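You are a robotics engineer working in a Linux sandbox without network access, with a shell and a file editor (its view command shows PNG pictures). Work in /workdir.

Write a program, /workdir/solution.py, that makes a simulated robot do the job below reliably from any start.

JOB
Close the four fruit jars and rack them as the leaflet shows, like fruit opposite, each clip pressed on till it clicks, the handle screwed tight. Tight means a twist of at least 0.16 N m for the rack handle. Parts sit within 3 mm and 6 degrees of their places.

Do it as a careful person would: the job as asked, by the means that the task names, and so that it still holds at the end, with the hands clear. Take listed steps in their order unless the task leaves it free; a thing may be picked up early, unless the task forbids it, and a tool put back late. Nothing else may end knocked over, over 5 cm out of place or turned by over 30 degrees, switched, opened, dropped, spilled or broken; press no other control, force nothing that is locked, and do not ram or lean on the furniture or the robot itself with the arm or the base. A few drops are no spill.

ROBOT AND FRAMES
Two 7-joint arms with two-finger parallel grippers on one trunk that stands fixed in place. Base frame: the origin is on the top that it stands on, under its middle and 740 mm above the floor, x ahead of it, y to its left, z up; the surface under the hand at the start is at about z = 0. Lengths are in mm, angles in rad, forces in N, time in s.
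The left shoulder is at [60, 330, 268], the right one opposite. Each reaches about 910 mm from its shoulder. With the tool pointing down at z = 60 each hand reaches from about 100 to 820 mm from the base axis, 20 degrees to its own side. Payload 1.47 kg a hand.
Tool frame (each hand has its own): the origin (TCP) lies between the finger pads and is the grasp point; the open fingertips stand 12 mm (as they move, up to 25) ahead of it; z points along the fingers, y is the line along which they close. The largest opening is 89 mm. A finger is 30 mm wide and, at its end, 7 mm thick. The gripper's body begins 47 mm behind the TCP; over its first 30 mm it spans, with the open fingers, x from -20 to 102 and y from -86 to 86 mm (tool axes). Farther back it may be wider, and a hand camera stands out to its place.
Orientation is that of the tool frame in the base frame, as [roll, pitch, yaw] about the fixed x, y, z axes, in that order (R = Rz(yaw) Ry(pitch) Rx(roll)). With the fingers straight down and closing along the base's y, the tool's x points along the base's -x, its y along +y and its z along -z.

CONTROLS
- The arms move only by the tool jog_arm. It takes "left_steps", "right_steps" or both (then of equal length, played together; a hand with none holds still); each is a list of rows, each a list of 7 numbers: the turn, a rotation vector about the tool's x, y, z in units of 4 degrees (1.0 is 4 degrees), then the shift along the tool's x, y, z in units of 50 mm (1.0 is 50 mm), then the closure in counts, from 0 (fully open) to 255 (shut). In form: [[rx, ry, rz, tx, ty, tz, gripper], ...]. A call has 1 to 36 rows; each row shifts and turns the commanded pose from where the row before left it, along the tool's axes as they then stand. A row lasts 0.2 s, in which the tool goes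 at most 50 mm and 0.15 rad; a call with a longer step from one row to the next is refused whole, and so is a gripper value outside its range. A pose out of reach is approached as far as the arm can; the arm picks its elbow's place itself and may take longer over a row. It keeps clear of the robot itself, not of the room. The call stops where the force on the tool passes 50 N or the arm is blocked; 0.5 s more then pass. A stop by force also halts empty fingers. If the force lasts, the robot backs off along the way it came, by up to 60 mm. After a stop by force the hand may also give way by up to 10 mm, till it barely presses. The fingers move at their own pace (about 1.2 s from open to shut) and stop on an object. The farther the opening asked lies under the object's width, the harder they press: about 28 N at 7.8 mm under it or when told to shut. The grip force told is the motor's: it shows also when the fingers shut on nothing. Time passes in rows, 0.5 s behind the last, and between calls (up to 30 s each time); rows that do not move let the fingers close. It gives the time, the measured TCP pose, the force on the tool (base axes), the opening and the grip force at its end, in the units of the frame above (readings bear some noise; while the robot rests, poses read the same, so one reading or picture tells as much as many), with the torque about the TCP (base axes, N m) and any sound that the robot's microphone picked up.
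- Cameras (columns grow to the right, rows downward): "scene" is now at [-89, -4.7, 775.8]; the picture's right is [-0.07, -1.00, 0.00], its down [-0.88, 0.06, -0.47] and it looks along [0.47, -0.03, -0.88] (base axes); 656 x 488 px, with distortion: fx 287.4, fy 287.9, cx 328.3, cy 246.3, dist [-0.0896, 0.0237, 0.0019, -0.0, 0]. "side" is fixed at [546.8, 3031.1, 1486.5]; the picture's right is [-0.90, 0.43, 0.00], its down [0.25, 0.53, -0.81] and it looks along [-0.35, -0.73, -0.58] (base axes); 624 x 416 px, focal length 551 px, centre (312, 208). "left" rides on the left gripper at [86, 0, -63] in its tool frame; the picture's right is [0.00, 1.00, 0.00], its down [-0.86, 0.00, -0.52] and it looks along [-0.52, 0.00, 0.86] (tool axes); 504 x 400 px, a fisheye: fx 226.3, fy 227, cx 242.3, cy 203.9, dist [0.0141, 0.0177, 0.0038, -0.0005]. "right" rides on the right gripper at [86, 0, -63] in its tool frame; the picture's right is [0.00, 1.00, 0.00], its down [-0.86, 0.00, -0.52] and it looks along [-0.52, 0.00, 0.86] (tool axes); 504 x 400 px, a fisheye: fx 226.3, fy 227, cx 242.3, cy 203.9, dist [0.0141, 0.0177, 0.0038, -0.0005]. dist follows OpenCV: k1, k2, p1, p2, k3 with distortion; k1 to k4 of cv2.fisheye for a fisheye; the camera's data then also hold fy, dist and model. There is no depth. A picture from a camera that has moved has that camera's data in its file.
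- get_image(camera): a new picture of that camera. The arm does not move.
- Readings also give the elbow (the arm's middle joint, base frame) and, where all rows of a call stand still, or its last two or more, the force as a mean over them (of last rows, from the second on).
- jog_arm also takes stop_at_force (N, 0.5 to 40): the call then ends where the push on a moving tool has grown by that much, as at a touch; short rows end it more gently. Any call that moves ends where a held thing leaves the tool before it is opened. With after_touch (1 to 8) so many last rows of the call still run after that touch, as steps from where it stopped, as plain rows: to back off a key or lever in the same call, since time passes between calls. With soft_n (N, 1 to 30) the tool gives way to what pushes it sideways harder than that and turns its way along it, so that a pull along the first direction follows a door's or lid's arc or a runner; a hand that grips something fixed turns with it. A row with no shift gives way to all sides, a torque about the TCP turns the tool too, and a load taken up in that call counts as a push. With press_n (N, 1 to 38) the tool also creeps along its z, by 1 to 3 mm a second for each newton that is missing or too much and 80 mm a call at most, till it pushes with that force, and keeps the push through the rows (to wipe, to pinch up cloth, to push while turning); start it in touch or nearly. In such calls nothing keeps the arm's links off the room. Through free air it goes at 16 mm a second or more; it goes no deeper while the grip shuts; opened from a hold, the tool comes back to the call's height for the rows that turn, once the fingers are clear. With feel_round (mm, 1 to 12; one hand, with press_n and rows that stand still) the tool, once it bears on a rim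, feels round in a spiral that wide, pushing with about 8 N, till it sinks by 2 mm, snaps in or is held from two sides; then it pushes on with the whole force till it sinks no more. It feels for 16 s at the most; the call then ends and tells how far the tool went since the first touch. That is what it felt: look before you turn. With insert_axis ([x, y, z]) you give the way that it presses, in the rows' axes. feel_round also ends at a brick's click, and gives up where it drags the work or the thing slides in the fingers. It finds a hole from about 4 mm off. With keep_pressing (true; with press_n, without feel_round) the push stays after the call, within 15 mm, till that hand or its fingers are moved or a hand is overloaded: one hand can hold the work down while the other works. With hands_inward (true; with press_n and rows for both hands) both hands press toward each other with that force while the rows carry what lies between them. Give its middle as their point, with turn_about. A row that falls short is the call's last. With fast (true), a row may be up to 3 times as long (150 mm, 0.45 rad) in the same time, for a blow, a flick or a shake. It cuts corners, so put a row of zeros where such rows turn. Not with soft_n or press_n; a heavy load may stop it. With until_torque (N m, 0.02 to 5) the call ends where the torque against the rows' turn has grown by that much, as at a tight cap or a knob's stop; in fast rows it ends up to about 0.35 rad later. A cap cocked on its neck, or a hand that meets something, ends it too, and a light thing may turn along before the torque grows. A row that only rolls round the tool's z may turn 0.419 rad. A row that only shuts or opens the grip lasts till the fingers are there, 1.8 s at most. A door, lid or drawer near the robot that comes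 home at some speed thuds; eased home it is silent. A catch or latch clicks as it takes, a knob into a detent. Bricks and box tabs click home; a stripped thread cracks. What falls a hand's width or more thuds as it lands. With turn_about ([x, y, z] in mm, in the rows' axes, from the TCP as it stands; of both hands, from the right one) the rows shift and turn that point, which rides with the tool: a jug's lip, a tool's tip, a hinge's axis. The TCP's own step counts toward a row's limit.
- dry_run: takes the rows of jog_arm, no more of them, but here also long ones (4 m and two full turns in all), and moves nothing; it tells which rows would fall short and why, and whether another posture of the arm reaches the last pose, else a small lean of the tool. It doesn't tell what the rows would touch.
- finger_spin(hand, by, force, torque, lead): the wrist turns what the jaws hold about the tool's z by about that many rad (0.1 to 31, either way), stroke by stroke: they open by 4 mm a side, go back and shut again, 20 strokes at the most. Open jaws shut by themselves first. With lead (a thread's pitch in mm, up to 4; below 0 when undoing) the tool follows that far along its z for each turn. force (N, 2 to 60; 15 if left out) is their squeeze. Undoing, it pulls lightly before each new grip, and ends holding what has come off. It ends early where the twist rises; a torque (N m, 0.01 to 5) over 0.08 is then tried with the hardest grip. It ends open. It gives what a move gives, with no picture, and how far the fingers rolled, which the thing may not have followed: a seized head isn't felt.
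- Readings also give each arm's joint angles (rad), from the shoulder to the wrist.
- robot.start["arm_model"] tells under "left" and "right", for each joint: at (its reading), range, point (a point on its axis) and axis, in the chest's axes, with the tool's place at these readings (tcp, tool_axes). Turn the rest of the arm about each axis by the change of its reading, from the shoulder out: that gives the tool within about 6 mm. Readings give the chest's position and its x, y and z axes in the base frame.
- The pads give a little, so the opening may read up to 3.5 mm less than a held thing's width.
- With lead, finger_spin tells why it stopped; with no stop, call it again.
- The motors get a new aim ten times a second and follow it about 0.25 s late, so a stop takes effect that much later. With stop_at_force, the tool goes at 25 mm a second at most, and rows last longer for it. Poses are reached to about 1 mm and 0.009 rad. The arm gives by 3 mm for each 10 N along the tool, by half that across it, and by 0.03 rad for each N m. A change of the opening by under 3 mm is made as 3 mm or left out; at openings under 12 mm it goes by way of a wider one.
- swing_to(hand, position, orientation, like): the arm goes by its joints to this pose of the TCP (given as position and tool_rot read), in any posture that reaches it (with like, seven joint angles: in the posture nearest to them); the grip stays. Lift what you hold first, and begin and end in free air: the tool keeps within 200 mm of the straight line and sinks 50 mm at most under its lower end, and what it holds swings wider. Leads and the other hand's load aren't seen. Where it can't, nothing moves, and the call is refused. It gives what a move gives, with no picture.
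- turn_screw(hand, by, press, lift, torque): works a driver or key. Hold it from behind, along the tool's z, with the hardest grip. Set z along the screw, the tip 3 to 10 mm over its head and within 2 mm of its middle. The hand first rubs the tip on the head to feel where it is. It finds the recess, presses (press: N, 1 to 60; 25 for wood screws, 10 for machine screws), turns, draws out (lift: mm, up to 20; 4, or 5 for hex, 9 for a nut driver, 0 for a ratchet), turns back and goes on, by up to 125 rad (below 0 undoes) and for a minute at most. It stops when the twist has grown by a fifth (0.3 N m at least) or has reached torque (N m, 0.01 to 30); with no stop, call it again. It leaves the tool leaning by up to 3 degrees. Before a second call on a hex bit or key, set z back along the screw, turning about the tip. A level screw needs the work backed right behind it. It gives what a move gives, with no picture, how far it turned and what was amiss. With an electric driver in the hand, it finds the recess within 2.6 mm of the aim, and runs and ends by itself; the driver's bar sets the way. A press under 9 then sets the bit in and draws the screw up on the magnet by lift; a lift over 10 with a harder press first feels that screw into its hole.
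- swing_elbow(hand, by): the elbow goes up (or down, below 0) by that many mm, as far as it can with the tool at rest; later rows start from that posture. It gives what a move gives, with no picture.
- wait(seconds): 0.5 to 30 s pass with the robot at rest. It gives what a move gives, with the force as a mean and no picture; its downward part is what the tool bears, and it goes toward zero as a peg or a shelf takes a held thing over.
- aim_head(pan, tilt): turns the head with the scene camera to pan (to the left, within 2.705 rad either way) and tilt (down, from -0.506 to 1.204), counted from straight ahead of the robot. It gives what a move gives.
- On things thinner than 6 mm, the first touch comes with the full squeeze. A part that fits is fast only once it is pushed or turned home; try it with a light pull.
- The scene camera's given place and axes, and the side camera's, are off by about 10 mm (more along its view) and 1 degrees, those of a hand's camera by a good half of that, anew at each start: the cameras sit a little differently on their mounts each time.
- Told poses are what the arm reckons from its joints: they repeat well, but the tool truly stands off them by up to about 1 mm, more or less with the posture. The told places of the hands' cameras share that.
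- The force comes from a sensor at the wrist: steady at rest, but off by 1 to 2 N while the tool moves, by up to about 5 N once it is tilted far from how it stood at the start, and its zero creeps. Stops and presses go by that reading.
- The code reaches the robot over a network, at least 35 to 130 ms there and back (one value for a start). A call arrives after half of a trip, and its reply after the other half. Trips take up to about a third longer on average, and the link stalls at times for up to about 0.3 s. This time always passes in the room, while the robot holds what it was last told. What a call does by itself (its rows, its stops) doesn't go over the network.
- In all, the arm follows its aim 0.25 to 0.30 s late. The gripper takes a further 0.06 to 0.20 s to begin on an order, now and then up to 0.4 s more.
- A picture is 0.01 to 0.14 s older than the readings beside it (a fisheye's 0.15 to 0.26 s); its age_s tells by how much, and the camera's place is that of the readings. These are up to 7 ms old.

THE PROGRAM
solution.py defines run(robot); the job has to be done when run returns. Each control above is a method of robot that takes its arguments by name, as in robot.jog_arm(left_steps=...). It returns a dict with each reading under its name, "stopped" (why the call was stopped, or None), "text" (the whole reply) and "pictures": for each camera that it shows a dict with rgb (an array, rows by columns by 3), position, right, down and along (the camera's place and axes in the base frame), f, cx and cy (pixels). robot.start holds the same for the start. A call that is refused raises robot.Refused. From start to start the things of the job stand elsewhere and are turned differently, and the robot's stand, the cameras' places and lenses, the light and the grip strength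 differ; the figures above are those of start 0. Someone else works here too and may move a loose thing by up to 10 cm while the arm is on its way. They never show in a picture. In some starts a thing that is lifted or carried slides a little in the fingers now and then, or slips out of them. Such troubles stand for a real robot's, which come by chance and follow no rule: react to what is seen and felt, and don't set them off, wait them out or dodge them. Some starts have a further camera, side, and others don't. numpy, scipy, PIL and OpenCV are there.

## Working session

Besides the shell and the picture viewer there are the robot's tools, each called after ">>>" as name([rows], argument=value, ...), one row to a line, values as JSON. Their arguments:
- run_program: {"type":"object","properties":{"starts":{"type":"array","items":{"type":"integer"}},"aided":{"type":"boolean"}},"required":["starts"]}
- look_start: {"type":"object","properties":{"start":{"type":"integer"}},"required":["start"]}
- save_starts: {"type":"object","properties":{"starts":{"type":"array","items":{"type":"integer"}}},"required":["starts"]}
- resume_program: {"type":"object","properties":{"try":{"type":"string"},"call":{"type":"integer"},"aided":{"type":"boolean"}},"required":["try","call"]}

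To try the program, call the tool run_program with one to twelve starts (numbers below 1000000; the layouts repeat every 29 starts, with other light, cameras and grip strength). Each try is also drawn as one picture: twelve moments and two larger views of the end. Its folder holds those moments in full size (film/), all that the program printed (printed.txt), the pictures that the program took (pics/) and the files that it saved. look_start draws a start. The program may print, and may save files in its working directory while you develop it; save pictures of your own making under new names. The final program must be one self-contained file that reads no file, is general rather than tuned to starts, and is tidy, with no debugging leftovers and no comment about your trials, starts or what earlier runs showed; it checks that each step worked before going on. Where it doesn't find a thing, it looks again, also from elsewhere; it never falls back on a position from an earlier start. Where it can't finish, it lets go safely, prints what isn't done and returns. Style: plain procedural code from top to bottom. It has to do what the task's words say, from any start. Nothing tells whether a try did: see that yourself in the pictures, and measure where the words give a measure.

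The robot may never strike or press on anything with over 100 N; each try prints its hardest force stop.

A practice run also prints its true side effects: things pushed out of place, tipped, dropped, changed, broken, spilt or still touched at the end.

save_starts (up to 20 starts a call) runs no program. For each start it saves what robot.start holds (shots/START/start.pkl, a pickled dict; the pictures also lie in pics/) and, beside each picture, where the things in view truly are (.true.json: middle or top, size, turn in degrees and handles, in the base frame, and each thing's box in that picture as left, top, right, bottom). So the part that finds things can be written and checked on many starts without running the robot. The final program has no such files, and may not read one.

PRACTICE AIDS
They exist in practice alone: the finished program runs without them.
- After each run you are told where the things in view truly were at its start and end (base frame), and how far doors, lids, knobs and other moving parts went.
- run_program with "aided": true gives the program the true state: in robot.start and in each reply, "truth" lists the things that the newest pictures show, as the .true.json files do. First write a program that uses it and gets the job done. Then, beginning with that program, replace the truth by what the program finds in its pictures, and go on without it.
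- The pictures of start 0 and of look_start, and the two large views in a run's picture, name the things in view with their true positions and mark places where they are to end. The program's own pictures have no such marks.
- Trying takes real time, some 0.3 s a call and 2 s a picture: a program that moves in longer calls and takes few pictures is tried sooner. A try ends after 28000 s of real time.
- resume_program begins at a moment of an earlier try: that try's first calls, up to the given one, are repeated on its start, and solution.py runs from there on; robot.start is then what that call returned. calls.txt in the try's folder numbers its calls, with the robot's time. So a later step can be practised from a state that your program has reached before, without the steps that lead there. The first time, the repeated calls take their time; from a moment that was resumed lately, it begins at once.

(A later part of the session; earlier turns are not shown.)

```bash
cd /workdir && ls runs/044_start154 && cat runs/044_start154/printed.txt | head -40 && wc -l runs/044_start154/calls.txt && head -3 runs/044_start154/calls.txt && cat t47.py && cat log.py
```

```text
calls.txt
film
film.png
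pics
printed.txt
solution.py
Starting a step over: the plum has slipped out of the fingers.
Starting a step over: the handle won't go down into its place.
Starting a step over: the handle isn't where it was.
Starting a step over: the rack doesn't stay put.
Starting a step over: the handle isn't where it was.
Starting a step over: the rack doesn't stay put.
Starting a step over: the handle finds nothing to rest on.
Starting a step over: the handle has slipped out of the fingers.
Starting a step over: the handle has missed the stud.
Starting a step over: the handle has missed the stud.
Not done: the handle not screwed tight.
1228 runs/044_start154/calls.txt
1 1.2 s jog_arm
2 2.5 s swing_to
3 4.0 s swing_to
exec(open('dev.py').read())
d,t0,t1,name=sys.argv[1],float(sys.argv[2]),float(sys.argv[3]),NAMES[sys.argv[4]]
L=load_log(d); t=0
for c in L['calls']:
    r=c['reading']; t=r.get('time',t)
    if t0<=t<=t1:
        h=c['hand']; p=r.get(h+'_position'); 
        if p: P=np.array(p)
        T=[x for x in c['truth'] or [] if x['name']==name]
        x=min(T,key=lambda x:np.linalg.norm(np.array(x['centre'])-P)) if T else {}
        print(t,'/'.join(c['tag'].split('/')[-2:]),p and brief(p),r.get(h+'_grip_width'),r.get(h+'_finger_force'),r.get(h+'_force'),x.get('centre'),x.get('tilt'),(r.get('stopped') or '')[:60],r.get('heard') or '')


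# ================= dev only
import pickle as _pk, time as _tm, inspect as _in, os as _os, copy as _cp
_LOG=[]; _CALLS=[]; _CK=[]; _REF=[]
def _tag(): return '/'.join([f.function for f in _in.stack()[2:14] if f.function not in('w','run','<module>','persist','assemble','advance','_run_code','run_path','_run_module_code','_run_module_as_main')][::-1])
_mk=make_view
def make_view(hand,picture):
    v=_mk(hand,picture); v['n']=len(_LOG)
    _LOG.append(dict(hand=hand,picture=picture,reading={k:x for k,x in state['reading'].items() if k not in('pictures','text','truth')},mount=state[hand]['mount'].copy(),
        tag=_tag(),truth=state.get('truth'),load=_cp.deepcopy(state[hand]['load']),parts=_cp.deepcopy(world.get('parts')),call=len(_CALLS)))
    return v
_cmd=command
def command(name,**a):
    try: r=_cmd(name,**a)
    except Trouble as e:
        _REF.append(dict(name=name,args=a,tag=_tag(),reading={k:x for k,x in state['reading'].items() if k not in('pictures','text','truth')},text=str(e))); raise
    if name=='swing_to' and np.abs(joints(a['hand'])-a['like']).max()>0.1: print('   ~',r.get('time'),a['hand'],np.round(a['like'],2).tolist(),np.round(joints(a['hand']),2).tolist(),file=_OUT)
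    if 'truth' in r: state['truth']=r['truth']
    h=state['working']
    _CALLS.append(dict(name=name,args=a if name=="swing_to" else None,text=r["text"] if "out of reach" in r["text"] else None,tag=_tag(),hand=h,reading={k:x for k,x in r.items() if k not in('pictures','text','truth')},truth=r.get('truth'),load=_cp.deepcopy(state[h]['load']) if h else None))
    if r.get('heard') or (r.get('stopped') and 'changed by as much' not in r['stopped']): print('   !',r.get('time'),_CALLS[-1]['tag'],r.get('heard'),(r.get('stopped') or '')[:110],file=_OUT)
    return r
def _b(x): return str(x).replace("'",'').replace('kind: ','').replace('at: ','').replace(',','').replace('score: ','s').replace('standing: ','')
def _r(x):
    if isinstance(x,dict): return {k:_r(v) for k,v in x.items() if k in('kind','at','yaw','way','score','cost','tilt','top','gap','opening','size')}
    if isinstance(x,np.ndarray): return np.round(x,1).tolist()
    if isinstance(x,(float,np.floating)): return round(float(x),2)
    if isinstance(x,(list,tuple)): return [_r(v) for v in x[:3]]
    return x
def _wrap(name,text):
    f=globals()[name]
    def w(*a,**k):
        t=_tm.process_time()
        try: out=f(*a,**k)
        except (Trouble,Missing) as e: print(f"{state['reading']['time']:.0f}",name,'TROUBLE',e,file=_OUT); raise
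        print(f"{state['reading']['time']:.0f} v{len(_LOG)}",name,_b(text(a,out)),f'[{_tm.process_time()-t:.1f}s]',file=_OUT,flush=True); return out
    globals()[name]=w
_OUT=open('trace.txt','w')
_wrap('see_again',lambda a,o:(_r(a[1]),'->',_r(o)))
_wrap('plan_pick',lambda a,o:(a[0]['kind'],a[2],o and (o[0],_r(o[1][0]),'tilt',round(np.degrees(np.arccos(-o[1][0]['r'][2,2]))))))
_wrap('see_rack',lambda a,o:(o,_r(world['rack'])))
_wrap('touch_down',lambda a,o:(_r(a[1]),'high',_r(o)))
_wrap('fit_board',lambda a,o:_r(o))
_wrap('lies_on_jar',lambda a,o:(a[1],o,_r(fit_round(a[0],a[1],a[2],6)['at']-a[2])))
_wrap('inspect',lambda a,o:(a[0],world['rack']['stacks'][a[0]]))
_wrap('search_near',lambda a,o:(_r(a[1]),[_r(p) for p in parts_of(a[0])]))
_wrap('make_room',lambda a,o:_r(a[0]))
_wrap('spin',lambda a,o:(_r(a[1]),o,'Mz',reading(a[0],'moment')[2],'z',_r(pose(a[0])[0][2]),'F',reading(a[0],'force')))
_wrap('pick',lambda a,o:(_r(state[a[0]]['load']),reading(a[0],'grip_width')))
_wrap('calibrate',lambda a,o:(a[0],len(o),np.round(state[a[0]]['mount'],3).tolist(),_r(world['rack'])))
_wrap('take_stock',lambda a,o:[_r(p) for p in world['parts']])
_wrap('note_clips',lambda a,o:[_r(p) for p in parts_of('clip')])
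_wrap('press_home',lambda a,o:(max(c['reading'][a[0]+'_force'][2] for c in _CALLS[-3:]),_r(pose(a[0])[0])))
_wrap('screw_down',lambda a,o:(_r(o),reading(a[0],'moment')))
_INJ=INJECTED; _DONE=set(); _ct=carry_to; _RND=np.random.default_rng(_os.getpid())
def carry_to(hand,places,what,*a):
    n=_ct(hand,places,what,*a); L=state[hand]['load']; k='jar' if L['kind'] in JARS else L['kind']
    key=(k,sum(len(s) for s in world['rack']['stacks']))
    if what=='the rack' and k in _INJ and key not in _DONE and _RND.random()<_INJ[k]:
        _DONE.add(key); print(f"{state['reading']['time']:.0f} v{len(_LOG)} INJECT",key,_r(places[n][0]),file=_OUT)
        shift(hand,np.array([*_RND.normal(0,2,2),0])); grip(hand,min(OPEN,L['size']+10)); command('wait',seconds=1); lose_load(hand)
    return n
_pi=pick; _N2={}
def pick(hand,part,grips):
    _pi(hand,part,grips); L=state[hand]['load']; k=('jar' if L['kind'] in JARS else L['kind'])+'2'
    if k in _INJ and _N2.get(k,0)<_INJ[k][1] and _RND.random()<_INJ[k][0]:
        _N2[k]=_N2.get(k,0)+1; p,r=state[hand]['aim']
        try: glide(hand,p+UP*_RND.uniform(0,110),r@turn(unit(_RND.normal(0,1,3)),_RND.uniform(0,20)))
        except Trouble: pass
        print(f"{state['reading']['time']:.0f} v{len(_LOG)} INJECT",(k,_N2[k]),_r(pose(hand)[0]),file=_OUT)
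        grip(hand,min(OPEN,L['size']+10)); command('wait',seconds=1); lose_load(hand)
_ps=persist
def persist(step,*a):
    _CK.append(_pk.dumps(dict(time=state['reading']['time'],step=(step.__name__,a),state={k:({j:y for j,y in x.items() if j!='rays'} if k in HANDS else x) for k,x in state.items() if k not in('robot','reading','truth')},world={k:x for k,x in world.items() if k!='clutter'})))
    print(f"== ck{len(_CK)-1} {state['reading']['time']}",step.__name__,[len(x) for x in world['rack']['stacks']],file=_OUT,flush=True)
    def traced(*b):
        try: return step(*b)
        except (Trouble,Missing) as e: print(f"{state['reading']['time']:.0f} RETRY",e,file=_OUT,flush=True); raise
        except Exception:
            import traceback; print('RETRY CRASH',traceback.format_exc()[-900:],file=_OUT,flush=True); raise
    return _ps(traced)
_run=run
def run(robot):
    t=_tm.time()
    try:
        if robot.start['time']>1:
            d,k=open('/workdir/resume.txt').read().split(); c=_pk.loads(_pk.load(open(f'/workdir/runs/{d}/log.pkl','rb'))['ck'][int(k)])
            state.update(c['state'],robot=robot,reading=robot.start); world.update(c['world']); [p.setdefault('way','standing' if p['standing'] else 'lying') for p in parts_of('clip')]; clear_clutter([]); [(state[h].setdefault('refused',[]),state[h].setdefault('parked',h!=state['working'])) for h in HANDS]; world.setdefault('doubtful',set()); world.setdefault('sought',None); world.setdefault('hidden',None); world.setdefault('margin',1.0); finish() if 'finish' in globals() else (assemble(),persist(stand_down))
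        else: _run(robot)
    finally:
        print('real',round(_tm.time()-t),'cpu',round(_tm.process_time()),file=_OUT,flush=True)
        _pk.dump(dict(start={k:x for k,x in robot.start.items() if k!='pictures'},log=_LOG,calls=_CALLS,refused=_REF,ck=_CK,mounts={h:state[h]['mount'] for h in HANDS},arms={h:state[h]['arm'] for h in HANDS},wood={h:state[h].get('wood') for h in HANDS},world=world),open('log.pkl','wb'))
```

```bash
cd /workdir && cat src/p2_camera.py src/p3_room.py
```

```text
# ---------------------------------------------------------------- cameras

def camera_pose(view, offset=None):
    """Where the camera of a view truly was, given how it sits on its mount."""
    offset = state[view["hand"]]["mount"] if offset is None else offset
    return view["place"] + view["axes"] @ offset[:3], view["axes"] @ Rotation.from_rotvec(offset[3:]).as_matrix()


def project(view, points, offset=None):
    """The pixels at which a fisheye view shows these points."""
    eye, axes = camera_pose(view, offset)
    local = (points - eye) @ axes
    across = np.hypot(local[..., 0], local[..., 1]) + 1e-9
    angle = np.arctan2(across, local[..., 2])
    radius = angle * np.polyval([*view["dist"][::-1], 1], np.minimum(angle, 1.4) ** 2)
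    return local[..., :2] * (radius / across)[..., None] * view["focal"] + view["centre"]


def pixel_rays(view):
    """For each pixel of a view, the direction it looks in, in the camera's axes."""
    rows, columns = view["rgb"].shape[:2]
    flat = (np.dstack(np.meshgrid(np.arange(columns), np.arange(rows))) - view["centre"]) / view["focal"]
    radius = np.linalg.norm(flat, axis=-1) + 1e-9
    angle = radius
    for _ in range(6):
        angle = radius / np.polyval([*view["dist"][::-1], 1], angle ** 2)
    return np.dstack([flat * (np.sin(angle) / radius)[..., None], np.cos(angle)]).astype(np.float32)


def covered(view, centres, radii):
    """The pixels of a view that these balls cover."""
    eye, axes = camera_pose(view)
    local = (centres - eye) @ axes
    distance = np.linalg.norm(local, axis=1)
    outside = distance > radii + 5
    limit = np.sqrt(1 - (radii[outside] / distance[outside]) ** 2).astype(np.float32)
    rays = state[view["hand"]]["rays"][::2, ::2]
    mask = (rays @ unit(local[outside]).T.astype(np.float32) > limit).any(-1)
    return cv2.resize(mask.astype(np.uint8), view["rgb"].shape[1::-1], interpolation=cv2.INTER_NEAREST) > 0


def without(view, balls):
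    """A copy of a view in which these balls (x, y, z, radius) are blanked out."""
    colour = view["colour"].copy()
    colour[covered(view, balls[:, :3], balls[:, 3])] = np.nan
    return {**view, "colour": colour}


def make_view(hand, picture):
    """A hand camera's picture as brightness and two hues, blank where the robot itself is in it."""
    axes = Rotation.from_matrix(np.array([picture[key] for key in ("right", "down", "along")]).T).as_matrix()
    p, r = pose(hand)
    view = {"hand": hand, "rgb": picture["rgb"], "place": p + r @ CAMERA_AT, "axes": axes, "pose": (p, r),
            "focal": np.array([picture["f"], picture["fy"]]), "centre": np.array([picture["cx"], picture["cy"]]),
            "dist": np.array(picture["dist"])}
    if "rays" not in state[hand]:
        state[hand]["rays"] = pixel_rays(view)
    red, green, blue = np.log(picture["rgb"].astype(np.float32) + 6).transpose(2, 0, 1)
    view["colour"] = np.dstack([(red + green + blue) / 3, red - green, green - blue])
    hidden = covered(view, *arms_cover(hand)) | (state[hand]["rays"][..., 2] < LENS_EDGE)
    view["colour"][hidden] = np.nan
    if "wood" not in state[hand]:
        state[hand]["wood"] = wood_colour(view)
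    view["colour"] -= state[hand]["wood"]
    hidden |= covered(view, TRUNK[:, :3], TRUNK[:, 3]) & ~near_blue(view)
    view["colour"][hidden] = np.nan
    fringe = cv2.dilate(hidden.astype(np.uint8), np.ones((25, 25))) > 0
    black = cv2.morphologyEx((view["colour"][..., 0] < -1.0).astype(np.uint8), cv2.MORPH_OPEN, np.ones((3, 3)))
    black &= (np.abs(cv2.blur(red - blue, (5, 5))) < 0.3) & fringe
    if not state[hand]["mount"].any():
        view["colour"][cv2.dilate(black, np.ones((5, 5))) > 0] = np.nan
    return view


def near_blue(view):
    """The pixels about what may be the handle's bar, which has to show in front of anything."""
    return cv2.dilate((bar_blue(view) > 0.4).astype(np.uint8), np.ones((13, 13))) > 0


def arms_cover(looking):
    """Both arms as balls that cover them in the looking hand's view."""
    parts = []
    for hand in HANDS:
        links, radii, p, r = arm_balls(hand, joints(hand))
        balls = hand_balls(reading(hand, "grip_width"))
        if hand == looking:
            p, r = (part[None] for part in pose(hand))
            balls = finger_cover(reading(hand, "grip_width"))
        else:
            balls[:, 3] += 12
        parts += [np.c_[links[0], radii + 6][:12 if hand == looking else None],
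                  np.c_[place_balls(balls, p, r)[0][0], balls[:, 3]]]
    balls = np.concatenate(parts)
    return balls[:, :3], balls[:, 3]


def finger_cover(width):
    """Balls in the tool frame that hide the hand's own fingers and body from its camera."""
    tip, y = tip_reach(width), width / 2
    balls = [(0, side, -70, 36) for side in (-40, -20, 0, 20, 40)]
    for s in (-1, 1):
        balls += [(x, s * (y + 4 + back / 12), tip - back, 5.5 + back / 12)
                  for x in (-12, -6, 0, 6, 12) for back in range(3, 40, 5)]
        balls += [(x, s * (y + 12), tip - 48, 15) for x in (-8, 8)]
        balls += [(x, s * (y * (1 - k / 6) + 12 + 14 * k), tip - 48 - 9 * k, 15) for x in (-8, 8) for k in (1, 2, 3)]
    return np.array(balls, float)


def wood_colour(view):
    """The commonest colour of the bench in front of the robot, which other colours are told against."""
    colours = sample(view, bench_grid((50, 550), (-480, 400), 5)).reshape(-1, 3)
    colours = colours[np.isfinite(colours[:, 0])]
    middle = np.median(colours[colours[:, 2] > np.median(colours[:, 2]) - 0.05], 0)
    for _ in range(5):
        middle = np.median(colours[np.abs(colours - middle)[:, 1:].max(1) < 0.1], 0)
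    return middle


def take_view(hand):
    return make_view(hand, command("get_image", camera=hand)["pictures"][hand])


def sample(view, points, image=None):
    """What a view (or an image made from it) shows at these points; NaN where it shows nothing."""
    image = view["colour"] if image is None else image
    pixels = project(view, points).reshape(-1, 2).astype(np.float32)
    padded = np.resize(pixels, (len(pixels) // 1000 + 1, 1000, 2))
    values = cv2.remap(image, padded, None, cv2.INTER_LINEAR, borderValue=(np.nan,) * 4)
    return values.reshape(-1, *image.shape[2:])[:len(pixels)].reshape(points.shape[:-1] + image.shape[2:])


def bench_grid(xs, ys, step, z=0.0):
    x, y = np.meshgrid(np.arange(*xs, step), np.arange(*ys, step), indexing="ij")
    return np.dstack([x, y, np.full(x.shape, float(z))])


def ramp(values, zero, one):
    return np.clip((values - zero) / (one - zero), 0, 1)


def mean_seen(values, axis=-1, least=0.4):
    """The mean of what is not NaN; it fades where less than that share was seen."""
    seen = np.isfinite(values)
    return np.where(seen, values, 0).sum(axis) / np.maximum(seen.sum(axis), least * values.shape[axis])


def best_fit(score, start, reach, step, rounds=3):
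    """The parameters near start that score highest, and their score: a wide grid, then finer ones."""
    best, reach, step = np.array(start, float), np.array(reach, float), np.array(step, float)
    for _ in range(rounds + 1):
        ranges = [np.arange(-(a // b), a // b + 1) * b for a, b in zip(reach, step)]
        tries = best + np.stack(np.meshgrid(*ranges, indexing="ij"), -1).reshape(-1, len(best))
        scores = np.concatenate([score(part) for part in np.array_split(tries, len(tries) // 1500 + 1)])
        best = tries[scores.argmax()]
        reach, step = np.where(reach > 0, step * 0.81, 0), step * 0.4
    return best, float(scores.max())


def laid_out(points, poses):
    """A thing's points (x, y, z) for each of the poses (x, y, yaw in degrees and, if given, a lift)."""
    cos, sin = (f(np.radians(poses[:, 2:3])) for f in (np.cos, np.sin))
    x = poses[:, :1] + cos * points[:, 0] - sin * points[:, 1]
    y = poses[:, 1:2] + sin * points[:, 0] + cos * points[:, 1]
    return np.stack([x, y, points[:, 2] + poses[:, 3:].sum(1, keepdims=True)], -1)


def circle(radius, z, count=48):
    angles = np.arange(count) * 2 * np.pi / count
    return np.c_[radius * np.cos(angles), radius * np.sin(angles), np.full(count, float(z))]


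# ---------------------------------------------------------------- the room

def find_edge(views, outward, offsets, stretch):
    """The straight line where the wood ends, going outward: its normal, its offset and its clearness."""
    offsets, found = np.arange(*offsets, 3.0), []
    for angle in np.arange(-6, 6.1, 1.0):
        normal = heading(outward + angle)
        points = offsets[:, None, None] * normal + np.arange(*stretch, 8.0)[:, None] * np.cross(UP, normal)
        steps = []
        for view in views:
            colour = sample(view, points)
            wood = colour[..., 2] + 0.2 * np.minimum(colour[..., 0], 0.1)
            steps.append(np.clip(wood[:-4] - wood[4:], -0.1, 0.2) * (colour[:-4, :, 2] > -0.15))
        steps = np.concatenate(steps, 1)
        score = ndimage.gaussian_filter1d(np.nansum(steps, 1) / (np.isfinite(steps).sum(1) + 25), 1)
        found.append((normal, offsets[score.argmax() + 2], score.max()))
    return max(found, key=lambda edge: edge[2])


def find_leaflets(views, normal, foot, start):
    """The stretches along the line of their feet, from start on, that the leaflets take up."""
    along = np.arange(start, 1000, 5.0)
    points = (foot + np.arange(6, 16, 3))[:, None, None] * normal + along[:, None] * np.cross(UP, normal)
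    _, red, yellow = np.concatenate([sample(view, points) for view in views]).transpose(2, 0, 1)
    paper = np.where(np.isnan(yellow), np.nan, yellow < np.minimum(red + 0.06, -0.17))
    paper = np.where(np.isfinite(paper).any(0), mean_seen(paper, 0, 1e-3), 1)
    labels, count = ndimage.label(ndimage.binary_closing(paper > 0.5, np.ones(8)))
    spans = [along[labels == k + 1] for k in range(count)]
    return [(span[0] - 3, span[-1] + 3) for span in spans if len(span) > 36]


def map_room(views):
    """Put the walls and the leaflets, which lean back on their stands, into the world."""
    side, edge, clear = find_edge(views, -90, (400, 950), (0, 700))
    if clear < 0.04:
        side, edge = heading(-90), 60 - min(pose("right")[0][1], -400)
    ahead, foot, clear = find_edge(views, 0, (420, 680), (-edge + 200, 500))
    world["solids"] = [np.array([[*-side, -edge - WALL_GAP]]), np.array([[*-ahead, -foot - STAND_DEPTH]])]
    world["bench"] = {"side": side, "edge": edge, "ahead": ahead, "foot": foot, "leaflets": []}
    left = np.cross(UP, ahead)
    face = UP * np.sin(LEAFLET_LEAN) - ahead * np.cos(LEAFLET_LEAN)
    for low, high in find_leaflets(views, ahead, foot, -edge) if clear > 0.04 else []:
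        world["bench"]["leaflets"].append((low, high))
        world["solids"].append(np.array([[*face, face @ ahead * (foot - 2)], [*left, high], [*-left, -low],
                                         [*UP, LEAFLET_TOP]]))


def on_bench(points, margin=0.0):
    """Whether these points lie over the open part of the bench, by that margin."""
    bench = world["bench"]
    depth, along = points @ bench["ahead"], points @ np.cross(UP, bench["ahead"])
    inside = (points @ bench["side"] < bench["edge"] - margin) & (depth < bench["foot"] + STAND_DEPTH - margin)
    inside &= points[..., 0] > -60 + margin
    for low, high in bench["leaflets"]:
        inside &= (depth < bench["foot"] - margin) | (along < low - margin) | (along > high + margin)
    return inside


def blank_leaflets(view):
    """Blank out the leaflets in a view, for their drawings look like the parts; the handle may lean on one."""
    eye, axes = camera_pose(view)
    rays = state[view["hand"]]["rays"][::2, ::2] @ axes.T.astype(np.float32)
    back = world["solids"][1] * -1
    for planes in world["solids"][2:]:
        planes = np.concatenate([planes, back, [(*-UP, 0)]])
        speed = rays @ planes[:, :3].T
        when = (planes[:, 3] - planes[:, :3] @ eye) / (speed + 1e-9)
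        inside = np.where(speed < 0, when, 0).max(-1) < np.where(speed > 0, when, 1e9).min(-1)
        inside = np.kron(inside, np.ones((2, 2), bool))[:view["rgb"].shape[0], :view["rgb"].shape[1]]
        view["colour"][inside & ~near_blue(view)] = np.nan
    return view


def mosaic(views, image_of, grid):
    """The mean of a feature over the views, at the points of a grid."""
    return mean_seen(np.array([sample(view, grid, image_of(view)) for view in views]), 0, 1e-3)


def peaks(score, grid, least, spacing):
    """The grid points at which the score peaks, with their scores, highest first."""
    size = int(spacing / (grid[1, 0, 0] - grid[0, 0, 0])) * 2 + 1
    found = np.argwhere((score == ndimage.maximum_filter(score, size)) & (score > least))
    return sorted(((grid[i, j], float(score[i, j])) for i, j in found), key=lambda peak: -peak[1])


def disc_mean(image, step, inner, outer):
    """For each cell of an image, the mean over a ring with these radii about it."""
    reach = np.arange(-(outer // step), outer // step + 1) * step
    radius = np.hypot(*np.meshgrid(reach, reach))
    kernel = ((radius >= inner) & (radius <= outer)).astype(np.float32)
    return cv2.filter2D(image.astype(np.float32), -1, kernel / kernel.sum(), borderType=cv2.BORDER_CONSTANT)


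# ---------------------------------------------------------------- the rack

def greyness(view):
    red, yellow = view["colour"][..., 1], view["colour"][..., 2]
    return np.minimum(ramp(yellow, -0.05, -0.25), np.minimum(ramp(red, 0.05, -0.05), ramp(red, -0.36, -0.28)))


def hole_darkness(view):
    light = view["colour"][..., 0]
    filled = np.nan_to_num(light, nan=-3)
    around = cv2.morphologyEx(cv2.GaussianBlur(filled, (0, 0), 1), cv2.MORPH_CLOSE, np.ones((15, 15)))
    return 1 - np.exp(np.minimum(light - around, 0))


def spot_rack(views):
    """Where the rack's grey plate roughly is, or None."""
    grid = bench_grid((0, 750), (-850, 650), 5, 6)
    grey = mosaic(views, greyness, grid) * on_bench(grid)
    found = peaks(disc_mean(grey, 5, 0, 95) - disc_mean(grey, 5, 105, 125), grid, 0.3, 100)
    return found[0][0] if found else None


def hole_score(view, holes):
    """A function that tells how well these holes in the rack's sockets fit a view for rows of (x, y, yaw)."""
    dark = hole_darkness(view)
    rims = np.concatenate([holes + step for step in circle(6.5, 0, 4) @ turn(UP, 45)])
    return lambda poses: (mean_seen(sample(view, laid_out(holes, poses), dark))
                          - mean_seen(sample(view, laid_out(rims, poses), dark)))


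def fit_holes(view, start, spread):
    """The empty rack's pose (x, y, yaw, lift) as one view has it, and how well it fits."""
    return best_fit(hole_score(view, HOLES), (*start, 0), (30, 30, spread, 21), (3, 3, 3, 7), 2)


def sockets():
    rack = world["rack"]
    return rack["at"] + SOCKETS @ turn(UP, rack["yaw"]).T


def hole_pixels(view, rack):
    """Which of the rack's holes a view shows clearly, and at which pixels."""
    dark, numbers, pixels = hole_darkness(view), [], []
    patch = bench_grid((-6, 6.1), (-6, 6.1), 0.5)
    patch = patch[np.linalg.norm(patch, axis=-1) <= 6]
    for number, hole in enumerate(laid_out(HOLES, rack[None])[0]):
        for _ in range(3):
            values = sample(view, hole + patch, dark)
            weights = np.clip(values / (values.max() + 1e-6) - 0.35, 0, 0.35)
            if not (values.max() > 0.25 and 0.12 < (weights > 0.15).mean() < 0.55):
                break
            step = weights @ patch / weights.sum()
            hole = hole + step
        else:
            if np.linalg.norm(step) < 0.25:
                numbers.append(number)
                pixels.append(project(view, hole))
    return numbers, np.array(pixels).reshape(-1, 2)


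def fit_mount(views, rack):
    """From several views of the empty rack: how the camera sits, the rack's pose, and the misfit."""
    hand, seen = views[0]["hand"], []
    for view in views:
        rough, score = fit_holes(view, rack, 9)
        if score > 0.1:
            seen.append((view, *hole_pixels(view, rough)))
    seen = [(view, numbers, pixels) for view, numbers, pixels in seen if len(numbers) >= 6]
    if len(seen) < 3:
        raise Trouble("the rack's holes don't show")

    def misfit(x):
        holes = laid_out(HOLES, x[None, 6:])[0]
        errors = [(project(view, holes[numbers], x[:6]) - pixels).ravel() for view, numbers, pixels in seen]
        return np.concatenate(errors + [x[:6] / [20, 20, 20, 0.03, 0.03, 0.03]])

    result = least_squares(misfit, np.r_[state[hand]["mount"], rack], loss="cauchy", f_scale=0.5, x_scale="jac")
    return result.x[:6], result.x[6:], float(np.median(np.abs(result.fun)))
```

```bash
cd /workdir && cat src/p4_parts.py
```

```text
# ---------------------------------------------------------------- round parts

def greenness(view):
    return view["colour"][..., 1] / -0.2


def paleness(view):
    return view["colour"][..., 2] / -0.2


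def lid_green(view):
    return np.minimum(ramp(view["colour"][..., 1], -0.18, -0.28), ramp(view["colour"][..., 2], -0.6, -0.5))


def cherry_red(view):
    return np.minimum(ramp(view["colour"][..., 1], 0.1, 0.4), ramp(view["colour"][..., 2], -0.02, -0.15))


def plum_yellow(view):
    return np.minimum(ramp(view["colour"][..., 2], 0.15, 0.45), ramp(view["colour"][..., 1], 0.35, 0.2))


def ring_orange(view):
    return np.minimum(ramp(view["colour"][..., 1], 0.12, 0.5), ramp(view["colour"][..., 2], -0.2, -0.08))


def bar_blue(view):
    red, yellow = view["colour"][..., 1], view["colour"][..., 2]
    return np.minimum(ramp(yellow, -0.42, -0.62), ramp(red, -0.08, -0.2))


# Per kind: the colour that gives it away, the height of that, the radii it fills and those it leaves bare.
MARKS = {"cherry": (cherry_red, 62, (0, 17), (33, 46)), "plum": (plum_yellow, 62, (0, 17), (33, 46)),
         "lid": (lid_green, 10, (0, 25), (34, 44)), "ring": (ring_orange, 19, (23, 28), (0, 17))}
# Per kind, its round edges: a colour, whether that lies inside (1) or outside (-1), a weight, and the circles
# (radius, height) of which the edge is the outline (1) or the gap that they leave (-1).
FLANGE = (greenness, 1, 0.4, 1, [(29, 55), (29, 60), (22, 70)])
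MOUTH = [(19.5, 60.5), (19.5, 70)]
RIMS = {"cherry": [FLANGE, (cherry_red, 1, 0.6, -1, MOUTH)],
        "plum": [FLANGE, (plum_yellow, 1, 0.6, -1, MOUTH)],
        "lid": [(greenness, 1, 1.0, 1, [(28.2, 12.7)])],
        "lid on ring": [(greenness, 1, 0.55, 1, [(28.2, 12.7)]), (greenness, 1, 0.45, -1, [(24.5, -0.7), (24.5, 2.2)])],
        "ring": [(ring_orange, 1, 0.5, 1, [(28.8, 1), (28.8, 4)]), (ring_orange, -1, 0.5, -1, [(23.5, 1), (23.5, 4)])],
        "plate": [(paleness, 1, 1.0, 1, [(97, 0), (97, 5)])],
        "foot": [(paleness, 1, 1.0, 1, [(10.5, 12.5)])]}


def spot_round(views, kind):
    """Rough places of the loose parts of a kind, with scores, the likeliest first."""
    colour, height, filled, bare = MARKS[kind]
    grid = bench_grid((-60, 760), (-850, 700), 3, height)
    image = mosaic(views, colour, grid)
    score = (disc_mean(image, 3, *filled) - disc_mean(image, 3, *bare)) * on_bench(grid, 5)
    return peaks(score, grid, 0.2, 30)


def rim_score(views, kind, centre):
    """A function that tells how well a part's round edges fit the views for rows of (x, y, z, two tilts)."""
    normals, probes = circle(1, 0, 60), []
    rims = RIMS["lid on ring" if kind == "lid" and centre[2] > 60 else kind]
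    for view in views:
        for colour, inside, weight, outline, circles in rims:
            radii, heights = np.array(circles, float).T
            eye = camera_pose(view)[0] - centre - heights.mean() * UP
            chosen = (outline * (radii - np.outer((normals @ eye - radii.mean()) / eye[2], heights))).argmax(1)
            edge = normals * radii[chosen, None] + heights[chosen, None] * UP
            blur = normals * np.linalg.norm(eye) / 230
            sides = [np.concatenate([edge + sign * k * blur for k in (1.0, 2.2)]) for sign in (-inside, inside)]
            probes.append((view, colour(view), *sides, weight / len(views)))

    def score(poses):
        at, rot = poses[:, None, :3], tipped(poses[:, 3:]).transpose(0, 2, 1) if poses[:, 3:].any() else np.eye(3)
        return sum(weight * mean_seen(np.clip(sample(view, at + inner @ rot, image)
                                              - sample(view, at + outer @ rot, image), -0.3, 1))
                   for view, image, inner, outer, weight in probes)

    return score


def best_views(views, centre, count):
    """The views that show what lies about a point best: from near by and with little in the way."""
    hidden = [np.isnan(sample(view, centre + circle(25, 0, 12))[:, 0]).mean() for view in views]
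    costs = [np.linalg.norm(view["place"] - centre) * (1 + 2 * share) for view, share in zip(views, hidden)]
    return [views[i] for i in np.argsort(costs) if hidden[i] < 0.7][:count]


def fit_round(views, kind, start, reach, rise=0, tilt=(0, 0)):
    """A round part with the middle of its underside within reach of start, and a score for the fit."""
    views = best_views(views, start + 55 * UP * (kind in JARS), 3) or views[:1]
    score = rim_score(views, kind, start)
    best, fit = best_fit(score, (*start, *tilt), (reach, reach, rise, 0, 0), (1.5, 1.5, 3, 1, 1))
    return {"kind": kind, "at": at_height(best, max(best[2], 0)), "tilt": best[3:], "score": fit}


def with_tilt(views, part):
    """A part as it is or, if it is a ring or a lid that leans on something, refitted with its tilt."""
    def resting(poses):
        rims = circle(26, 0, 72) @ tipped(poses[:, 2:]).transpose(0, 2, 1) + poses[:, None, :3] * (1, 1, 0)
        return np.c_[poses[:, :2], (floor_under(rims) - rims[..., 2]).max(1), poses[:, 2:]]

    if part["kind"] not in ("ring", "lid"):
        return part
    score = rim_score(best_views(views, part["at"], 3) or views[:1], part["kind"], part["at"])
    fits = [best_fit(lambda poses: score(resting(poses)), (*part["at"][:2], 0, 0), (6, 6, spread, spread), (2, 2, 7, 7))
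            for spread in (0, 42)]
    best, fit = fits[int(fits[1][1] > fits[0][1] + 0.03)]
    at = resting(best[None])[0, :3]
    return {**part, "at": at, "tilt": best[2:], "score": fit} if fit > part["score"] - 0.08 else part


def fit_jar(views, jar, reach):
    """A standing jar refitted near its place, by the ring or the lid on it if it has one."""
    top = jar.get("top", jar["kind"])
    rise = (SEATS[top] - SEATS[jar["kind"]]) * UP
    seen = fit_round(views, top, jar["at"] + rise, reach)
    return {**jar, "at": seen["at"] - rise, "score": seen["score"]}


def lies_on_jar(views, kind, at):
    """Whether the views show a ring or a lid on the jar whose seat is at."""
    if kind == "ring":
        return fit_round(views, kind, at, 6)["score"] > 0.4
    middle = at + np.concatenate([circle(radius, 6, 12) for radius in (4, 9, 13)])
    green = np.concatenate([sample(view, middle, greenness(view)) for view in views])
    return (green > 0.7).sum() > 0.4 * np.isfinite(green).sum()


def arches(radius, xs, span):
    """Points on top of a jar that lies along x with its flange at x = 0, up to span degrees from its crest."""
    return np.array([(x, 0, 28) + radius * heading(90 + angle)[[2, 0, 1]]
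                     for x in xs for angle in range(-span, span + 1, 15)])


def fit_fallen_jar(views, start, reach, spread):
    """A jar on its side near the pose start (its flange's x and y, its mouth's bearing), as a part with a score."""
    views = best_views(views, at_height(start, 30), 3) or views[:1]
    glass = np.r_[arches(28, (-1, 2), 75), arches(22, (6, 9), 45)]
    beside = np.r_[arches(26, (-6, -8, -16), 45), [(x, y, 28) for x in (-2, 0, 2) for y in (-35, -33, 33, 35)],
                   arches(24, (26,), 60)]
    body = arches(24, (-15, -25, -35, -45), 45)
    images = [(view, np.clip(greenness(view), 0, 1), ramp(np.linalg.norm(view["colour"][..., 1:], axis=-1), 0.08, 0.2))
              for view in views]

    def score(poses):
        seen = lambda view, points, image: mean_seen(sample(view, laid_out(points, poses), image))
        return sum(seen(view, glass, green) - seen(view, beside, green) + 0.4 * (seen(view, body, strange) - 1)
                   for view, green, strange in images) / len(views)

    best, fit = best_fit(score, start, (reach, reach, spread), (3, 3, 10))
    yellow = np.concatenate([sample(view, laid_out(body, best[None])[0])[:, 2] for view in views])
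    return {"kind": JARS[int((yellow > 0.05).mean() > 0.15)], "at": at_height(best, 0), "yaw": best[2],
            "standing": False, "score": fit}


def spot_fallen_jars(views):
    """The jars that lie on their sides, the clearest first."""
    grid = bench_grid((-60, 760), (-850, 700), 3, 46)
    glass = disc_mean(mosaic(views, greenness, grid), 3, 0, 9)
    places = [place for place, _ in peaks(glass * on_bench(grid), grid, 0.4, 21)
              if all(apart(place, part["at"]) > (100 if part["kind"] == "rack" else 36) for part in world["parts"])]
    jars = [fit_fallen_jar(views, at_height(place, 0), 15, 180) for place in places[:25]]
    upright = lambda jar: fit_round(views, jar["kind"], jar["at"] - 18 * heading(jar["yaw"]), 15)["score"] > 0.4
    return sorted((jar for jar in jars if jar["score"] > 0.5 and not upright(jar)), key=lambda jar: -jar["score"])


# ---------------------------------------------------------------- straight edges: the clips and the board

LIGHT_AND_WARMTH = np.array([(1, 0), (0, 0.5), (0, 1)], np.float32)


def edge_field(views, grid):
    """Per grid cell, how clearly edges run there in the views, with their doubled angle, as a complex number."""
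    step = grid[1, 0, 0] - grid[0, 0, 0]
    total, weights = np.zeros(grid.shape[:2], np.complex64), np.zeros(grid.shape[:2], np.float32)
    for view in views:
        offset = camera_pose(view)[0] - grid
        distance = np.linalg.norm(offset, axis=-1)
        image = cv2.GaussianBlur(sample(view, grid) @ LIGHT_AND_WARMTH, (0, 0), 0.5 / step)
        slope = (cv2.Sobel(image, -1, 0, 1) + 1j * cv2.Sobel(image, -1, 1, 0)) / (8 * step)
        size = np.linalg.norm(slope, axis=-1) + 1e-6
        weight = np.isfinite(size) * np.minimum(230 / distance, 1.2) ** 3 * (offset[..., 2] / distance) ** 2
        total += weight * np.nan_to_num((slope ** 2).sum(-1) * (1 / (size * (size + 0.03))))
        weights += weight
    return ndimage.gaussian_filter(total / np.maximum(weights, 0.4), 0.7 / step)


def strokes(corners, z, mirrored=True):
    """A bent line as strokes: their points about 2 mm apart, and the doubled angle of their normal."""
    result = []
    for side in (1, -1) if mirrored else (1,):
        line = np.array([(side * x, y, z) for x, y in corners], float)
        for a, b in zip(line, line[1:]):
            count = max(int(apart(a, b) / 2), 2)
            result.append((a + (np.arange(count)[:, None] + 0.5) / count * (b - a),
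                           -np.exp(2j * np.radians(bearing(b - a)))))
    return result


# A clip's own frame: its length along x. Lying, its hump points along y from the top plate at y = 0.
CLIP_EDGES = {"lying": strokes([(0, 13), (6.7, 12.5), (6.7, 0), (29.5, 0), (29.8, -26)], 16),
              "standing": (strokes([(7, 8), (29.5, 8), (29.5, -8), (7, -8)], 29)
                           + strokes([(0, 8), (6.7, 8), (6.7, -8), (0, -8)], HEIGHTS["clip"])),
              "upturned": (strokes([(0, 8), (6.7, 8), (6.7, -8), (0, -8)], 13) + strokes([(7, 8), (29.5, 8)], 13)
                           + strokes([(7, -8), (29.5, -8)], 13) + strokes([(32, 8), (32, -8)], HEIGHTS["clip"]))}
BOARD_EDGE = strokes([(85, 92), (85, -128), (0, -128)], 8) + strokes([(20, 92), (85, 92)], 8)


def stroke_score(views, model, centre, reach, step, lift=0):
    """A function that tells how well the strokes fit the views for rows of (x, y, yaw)."""
    xs, ys = (centre[0] - reach, centre[0] + reach), (centre[1] - reach, centre[1] + reach)
    fields = {z: edge_field(views, bench_grid(xs, ys, step, z + lift)) for z in {p[0, 2] for p, _ in model}}
    lengths = np.sqrt([len(points) for points, _ in model])

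    def score(poses):
        fits = []
        for points, normal in model:
            cells = (laid_out(points, poses)[..., :2] - (xs[0], ys[0])) / step
            edges = ndimage.map_coordinates(fields[points[0, 2]], cells.transpose(2, 0, 1), order=1).mean(1)
            fits.append((edges * np.conj(normal * np.exp(2j * np.radians(poses[:, 2])))).real)
        fits = np.array(fits)
        mean = lengths @ fits / lengths.sum()
        return 0.4 * mean + 0.6 * lengths @ np.minimum(fits, mean) / lengths.sum()

    return score


def spot_strokes(views, model, grid, yaws):
    """Poses (x, y, yaw) at which the strokes may lie in the grid, the likeliest first."""
    step = grid[1, 0, 0] - grid[0, 0, 0]
    heights = {points[0, 2] for points, _ in model}
    fields = {z: edge_field(views, grid + z * UP) for z in heights}
    half, scores = int(45 / step), []
    for yaw in yaws:
        score = 0
        for z in heights:
            kernel = np.zeros((2 * half + 1, 2 * half + 1), np.complex64)
            for points, normal in model:
                cells = np.round(points @ turn(UP, yaw).T / step).astype(int) + half
                if points[0, 2] == z:
                    np.add.at(kernel, (cells[:, 0], cells[:, 1]), normal * np.exp(2j * np.radians(yaw)))
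            score += sum(cv2.filter2D(part(fields[z]).copy(), -1, part(kernel).copy()) for part in (np.real, np.imag))
        scores.append(score / sum(len(points) for points, _ in model))
    off_sockets = np.linalg.norm(grid[:, :, None] - sockets(), axis=-1).min(-1) > 38
    best = np.max(scores, 0) * on_bench(grid, -15) * off_sockets
    cells = np.dstack([grid[..., :2], np.array(yaws)[np.argmax(scores, 0)]])
    return [cell for cell, _ in peaks(best, cells, 0.08, 10)]


def fit_clip(views, start, way, reach, lift=0):
    """A clip that rests that way near the pose start (x, y, yaw) and that far up, as a part with a score."""
    near = best_views(views, at_height(start, lift + 16), 4) or views[:1]
    score = stroke_score(near, CLIP_EDGES[way], start, 50 + reach, 0.6, lift)
    best, fit = best_fit(score, start, (reach, reach, 2 * reach), (1.5, 1.5, 3))
    fit *= 1.9 if lift > 50 else 1.15 if way == "upturned" else 1  # on a lid or seen from inside, it is fainter
    return {"kind": "clip", "at": at_height(best, lift), "yaw": best[2], "way": way, "standing": way == "standing",
            "score": fit}


def clip_middle(clip):
    return clip["at"] - 7.5 * (clip["way"] == "lying") * heading(clip["yaw"] + 90)


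def spot_clips(views, xs, ys, fallen):
    """The clips within these bounds, the clearest first; fallen ones may be upturned or on top of something."""
    found = []
    for lift in (0, 8, 16) if fallen else (0,):
        for way in CLIP_EDGES if fallen else ("lying", "standing"):
            yaws = range(0, 360 if way == "lying" else 180, 6)
            starts = spot_strokes(views, CLIP_EDGES[way], bench_grid(xs, ys, 1.5, lift), yaws)
            found += [fit_clip(views, start, way, 3.1, lift) for start in starts[:16]]
    for socket, stack in zip(sockets(), world["rack"]["stacks"]):
        if stack[-1:] == ["lid"]:
            found += [fit_clip(views, (*socket[:2], yaw), "standing", 15, RESTS["clip"]) for yaw in (0, 60, 120)]
    clips = []
    for clip in sorted(found, key=lambda clip: -clip["score"]):
        if all(apart(clip_middle(clip), clip_middle(known)) > 30 for known in clips):
            clips.append(clip)
    return clips


def fit_board(views, rings):
    """The board that four rings lie on in a square, as a part; None where they don't."""
    places = np.array([ring["at"] for ring in rings])
    if len(places) != 4 or np.ptp(np.linalg.norm(places - places.mean(0), axis=1)) > 15:
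        return None
    middle = places.mean(0)
    yaw = np.degrees(np.angle(-(((places - middle) @ (1, 1j, 0)) ** 4).sum())) / 4
    score = stroke_score(views, BOARD_EDGE, middle, 175, 1.5)
    fits = [best_fit(score, (*middle[:2], yaw + quarter), (4, 4, 0), (2, 2, 2), 1) for quarter in range(0, 360, 90)]
    best, _ = max(fits, key=lambda fit: fit[1])
    return {"kind": "board", "at": at_height(best, 0), "yaw": best[2]}


# ---------------------------------------------------------------- the handle

def blue_blob(view, near, reach):
    """The blue bar in the level plane through near: its middle there and its bearing, or None."""
    grid = bench_grid((near[0] - reach, near[0] + reach), (near[1] - reach, near[1] + reach), 0.7, near[2])
    blue = sample(view, grid, bar_blue(view))
    labels, count = ndimage.label(ndimage.binary_closing(blue > 0.4, iterations=3))
    if not count:
        return None
    blob = ndimage.binary_fill_holes(labels == np.bincount(labels.ravel())[1:].argmax() + 1)
    fringe = ndimage.binary_dilation(blob, iterations=2)
    cut = np.isnan(blue[fringe]).sum() > 25 or fringe.sum() > fringe[1:-1, 1:-1].sum()
    if cut or not 230 < blob.sum() * 0.49 < 2300:
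        return None
    return grid[blob].mean(0), bearing(np.linalg.eigh(np.cov(grid[blob][:, :2].T))[1][:, 1])


def spot_blue(views):
    """Points at which the handle's bar may be, the likeliest first."""
    found = []
    for height in (10, 25, 60, 100, HANDLE_LENGTH):
        grid = bench_grid((-60, 760), (-850, 700), 3, height)
        blue = mean_seen(np.array([sample(view, grid, bar_blue(view)) for view in views]), 0, 2 / len(views))
        far = np.linalg.norm(grid - world["rack"]["at"], axis=-1)
        found += peaks(disc_mean(blue, 3, 0, 20) * on_bench(grid, -40) * ramp(far, 900, 550), grid, 0.12, 40)[:2]
    return [place for place, _ in sorted(found, key=lambda peak: -peak[1])]


def spot_handle(views):
    """The handle as a part, whether it lies or stands; None if the views don't show it."""
    for place in spot_blue(views):
        handle = fit_handle(views, place)
        if handle and handle["score"] > 0.12:
            return handle
    return None


def fit_stem(views, bar, yaw, spread):
    """The way from the bar to the foot, within spread degrees of square to that bearing, and a score for it."""
    lengths = np.arange(14, HANDLE_LENGTH - 1, 2.5)
    radii = np.where(lengths > HANDLE_LENGTH - 14, 10.5, 5)[:, None]

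    def ways(angles):
        yaws, pitches = np.radians(angles.T)
        return np.c_[np.cos(yaws) * np.cos(pitches), np.sin(yaws) * np.cos(pitches), np.sin(pitches)]

    def score(angles):
        stems = ways(angles)[:, None]
        line, total = bar + lengths[:, None] * stems, 0
        for view in views:
            sides, pale = unit(np.cross(stems, camera_pose(view)[0] - line)), paleness(view)
            for sign in (-1, 1):
                inner, outer = (sample(view, line + sign * sides * (radii + k), pale) for k in (-1.6, 1.6))
                total += mean_seen(np.clip(inner - outer, -0.5, 1))
        return total / (2 * len(views)) - (line[:, -1, 2] < 9.5)

    to_bench, slope = (10.5 - bar[2]) / 2.35, 36 * (len(views) > 1)
    fits = [best_fit(score, (yaw + side, to_bench), (spread, slope), (1.5, 1.5)) for side in (-90, 90)]
    best, fit = max(fits, key=lambda fit: fit[1])
    return ways(best[None])[0], fit


def fit_handle(views, near):
    """The handle with its bar near that point, as a part; None if too few views show the bar."""
    blobs = [(view, blue_blob(view, near, 70)) for view in views]
    blobs = [(view, camera_pose(view)[0], *blob) for view, blob in blobs if blob]
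    blobs = sorted(blobs, key=lambda blob: np.linalg.norm(blob[1] - near))[:4]
    if len(blobs) < (1 if near[2] < 20 else 2):
        return None
    across = [(np.eye(3) - np.outer(unit(p - eye), unit(p - eye))) / np.sum((p - eye) ** 2) for _, eye, p, _ in blobs]
    steady = np.diag([0, 0, 2e-8])
    bar = np.linalg.solve(sum(across) + steady, sum(a @ blob[1] for a, blob in zip(across, blobs)) + steady @ near)
    bar[2], views, yaw = max(bar[2], 9), [blob[0] for blob in blobs], blobs[0][3]
    level, on_end = (np.mean([sample(view, bar + np.outer(range(-26, 27, 4), axis), bar_blue(view)) > 0.4
                              for view in views]) for axis in (heading(yaw), UP))
    if max(level, on_end) < 0.6:
        return None
    handle = {"kind": "handle", "at": bar, "axis": heading(yaw)}
    if 20 < bar[2] < 60 and on_end > level + 0.1:
        bar[2], handle["axis"] = 31, UP
    if bar[2] < HANDLE_LENGTH - 10:
        stem, fit = fit_stem(views, bar, yaw, 90 if handle["axis"][2] else 12)
        return {**handle, "stem": stem, "standing": False, "score": fit - 0.25 * (len(views) == 1)}
    if over_rack(handle):
        foot = at_height(world["rack"]["at"], RESTS["handle"])
    else:
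        foot, bar[2] = at_height(bar, 0), HANDLE_LENGTH
    return {**handle, "stem": unit(foot - bar), "standing": True, "score": 1.0}


# ---------------------------------------------------------------- what is in the way

def posts_of(part):
    """Upright cylinders (x, y, radius, top) that hold a part."""
    kind, (x, y, z) = part["kind"], part["at"]
    if kind == "rack":
        return [(x, y, 97, 4), (x, y, 10, 15), (x, y, 5, STUD_TOP)] + [
            (*socket[:2], 29, SEATS[stack[-1]] + HEIGHTS[stack[-1]])
            for socket, stack in zip(sockets(), part["stacks"]) if stack]
    if kind == "board":
        return [(*(part["at"] + 96 * heading(part["yaw"] - 90))[:2], 5, 22)]
    if kind == "clip":
        points = np.concatenate([points[::2] for points, _ in CLIP_EDGES[part["way"]]])
        return [(px, py, 2.5, top) for px, py, top in points @ turn(UP, part["yaw"]).T + part["at"]]
    if kind == "handle":
        bar = [(part["at"] + k * part["axis"], 10) for k in range(-21, 22, 7)]
        stem = [(part["at"] + k * part["stem"], 6 if k < 120 else 12) for k in range(14, 130, 7)]
        return [(p[0], p[1], radius, p[2] + radius) for p, radius in bar + stem]
    if kind in JARS and not part.get("standing", True):
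        middles = np.array([(along, side, 0) for along in (-45, -23, -1) for side in (-15, 15)])
        return [(px, py, 16, 58) for px, py, _ in part["at"] + middles @ turn(UP, part["yaw"]).T]
    height = 57 if part.get("way") == "lying" else HEIGHTS[kind] + np.hypot(*part.get("tilt", (0, 0))) / 2
    return [(x, y, 29, z + height + 8 * ("top" in part))]


def solids_of(part):
    """The board and its rails as boxes, each the rows (normal, offset) of its faces."""
    if part["kind"] != "board":
        return []
    normals = np.array([heading(part["yaw"] + quarter) for quarter in range(0, 360, 90)] + [UP])
    boxes = [(85, 92, 85, 128, 8)] + [(76, y + 4, 76, 4 - y, 16) for y in (-61, -29, 29, 61)]
    return [np.c_[normals, normals @ part["at"] + box] for box in boxes]


def floor_under(points):
    """The height of the bench, the board or the rack's frame under these points."""
    floors = [planes[4, 3] * ((points @ planes[:4, :3].T - planes[:4, 3]).max(-1) < 0)
              for part in world["parts"] for planes in solids_of(part)]
    middle = np.linalg.norm((points - world["rack"]["at"])[..., :2], axis=-1)
    socket = np.linalg.norm((points[..., None, :] - sockets())[..., :2], axis=-1).min(-1)
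    return np.max(floors + [6 * (middle < 97), 17 * (middle < 10), 19 * (np.abs(socket - 28.8) < 1.8)], 0)


def bare_wood(view):
    """1 where a view shows the plain bench, 0 where it shows anything else."""
    light, red, yellow = cv2.split(cv2.GaussianBlur(np.nan_to_num(view["colour"]), (0, 0), 1.0))
    slope = np.hypot(cv2.Sobel(light, -1, 1, 0), cv2.Sobel(light, -1, 0, 1)) / 8
    thing = ((np.abs(red - 0.015) > 0.145) | (np.abs(yellow - 0.035) > 0.185) | (slope > 0.05)).astype(np.uint8)
    thing = cv2.morphologyEx(thing, cv2.MORPH_CLOSE, cv2.getStructuringElement(cv2.MORPH_ELLIPSE, (11, 11)))
    blank = cv2.dilate(np.isnan(view["colour"][..., 0]).astype(np.uint8), np.ones((9, 9))) > 0
    return np.where(blank, np.nan, 1 - thing).astype(np.float32)


def map_clutter(views, slack):
    """Carve out of the space over the bench all that some view sees through; the rest is clutter."""
    grid = bench_grid(*CLUTTER_AREA, CELL)
    corner, heights = grid[0, 0, :2], np.arange(CELL / 2, 290, CELL)
    bare, hidden = (np.zeros((len(heights), *grid.shape[:2]), np.float32) for _ in range(2))
    posts = np.concatenate([FIXED_POSTS, [(*world["rack"]["at"][:2], 97, 19)], *map(posts_of, world["parts"])])
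    for view in views:
        eye = camera_pose(view)[0]
        image = sample(view, grid, bare_wood(view))
        image[ndimage.binary_dilation(image < 0.7, np.ones((2 * slack + 1,) * 2))] = 0
        known = ~on_bench(grid, 8) | (np.linalg.norm(grid - eye, axis=-1) > 1.9 * eye[2])
        for x, y, radius, top in posts:
            for scale in eye[2] / (eye[2] - np.linspace(0, min(top, eye[2] - 60), int(top / 20) + 2)):
                middle = eye[:2] + ((x, y) - eye[:2]) * scale
                known |= np.linalg.norm(grid[..., :2] - middle, axis=-1) < radius * scale + 8 + 2 * CELL * slack
        for planes in [planes for part in world["parts"] for planes in solids_of(part)]:
            known |= (grid @ planes[:4, :3].T - planes[:4, 3]).max(-1) < 14 + 2 * CELL * slack
        image[known & ~(image > 0.7)] = np.nan
        for level, z in enumerate(heights[heights < eye[2] - 40]):
            scale = eye[2] / (eye[2] - z)
            row, column = (corner - eye[:2]) * (scale - 1) / CELL
            seen = cv2.warpAffine(image, np.array([[scale, 0, column], [0, scale, row]]), image.shape[::-1],
                                  flags=cv2.INTER_NEAREST | cv2.WARP_INVERSE_MAP, borderValue=np.nan)
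            bare[level] += seen > 0.7
            hidden[level] += seen <= 0.7
    solid = (hidden >= 3) & (bare <= 0.15 * hidden) & on_bench(grid, 8)
    labels, _ = ndimage.label(ndimage.binary_dilation(solid), np.ones((3, 3, 3)))
    solid &= np.isin(labels, np.flatnonzero(np.bincount(labels[0].ravel()) >= 25))
    world["heights"] = (solid * (heights[:, None, None] + CELL / 2)).max(0)
    clear_clutter([])


def clear_clutter(parts):
    """Drop low clutter that has turned out to be these parts, and work out the distances to the rest."""
    grid, heights = bench_grid(*CLUTTER_AREA, CELL), world["heights"]
    for part in parts:
        for x, y, radius, top in posts_of(part):
            heights[(np.linalg.norm(grid[..., :2] - (x, y), axis=-1) < radius + 28) & (heights < top + 70)] = 0
    free = np.arange(0, 360, CELL) > heights[..., None] - 1e-3
    free[0, 0, 0] = False
    world["clutter"] = (ndimage.distance_transform_edt(free) * CELL - CELL / 2).astype(np.float32)
```

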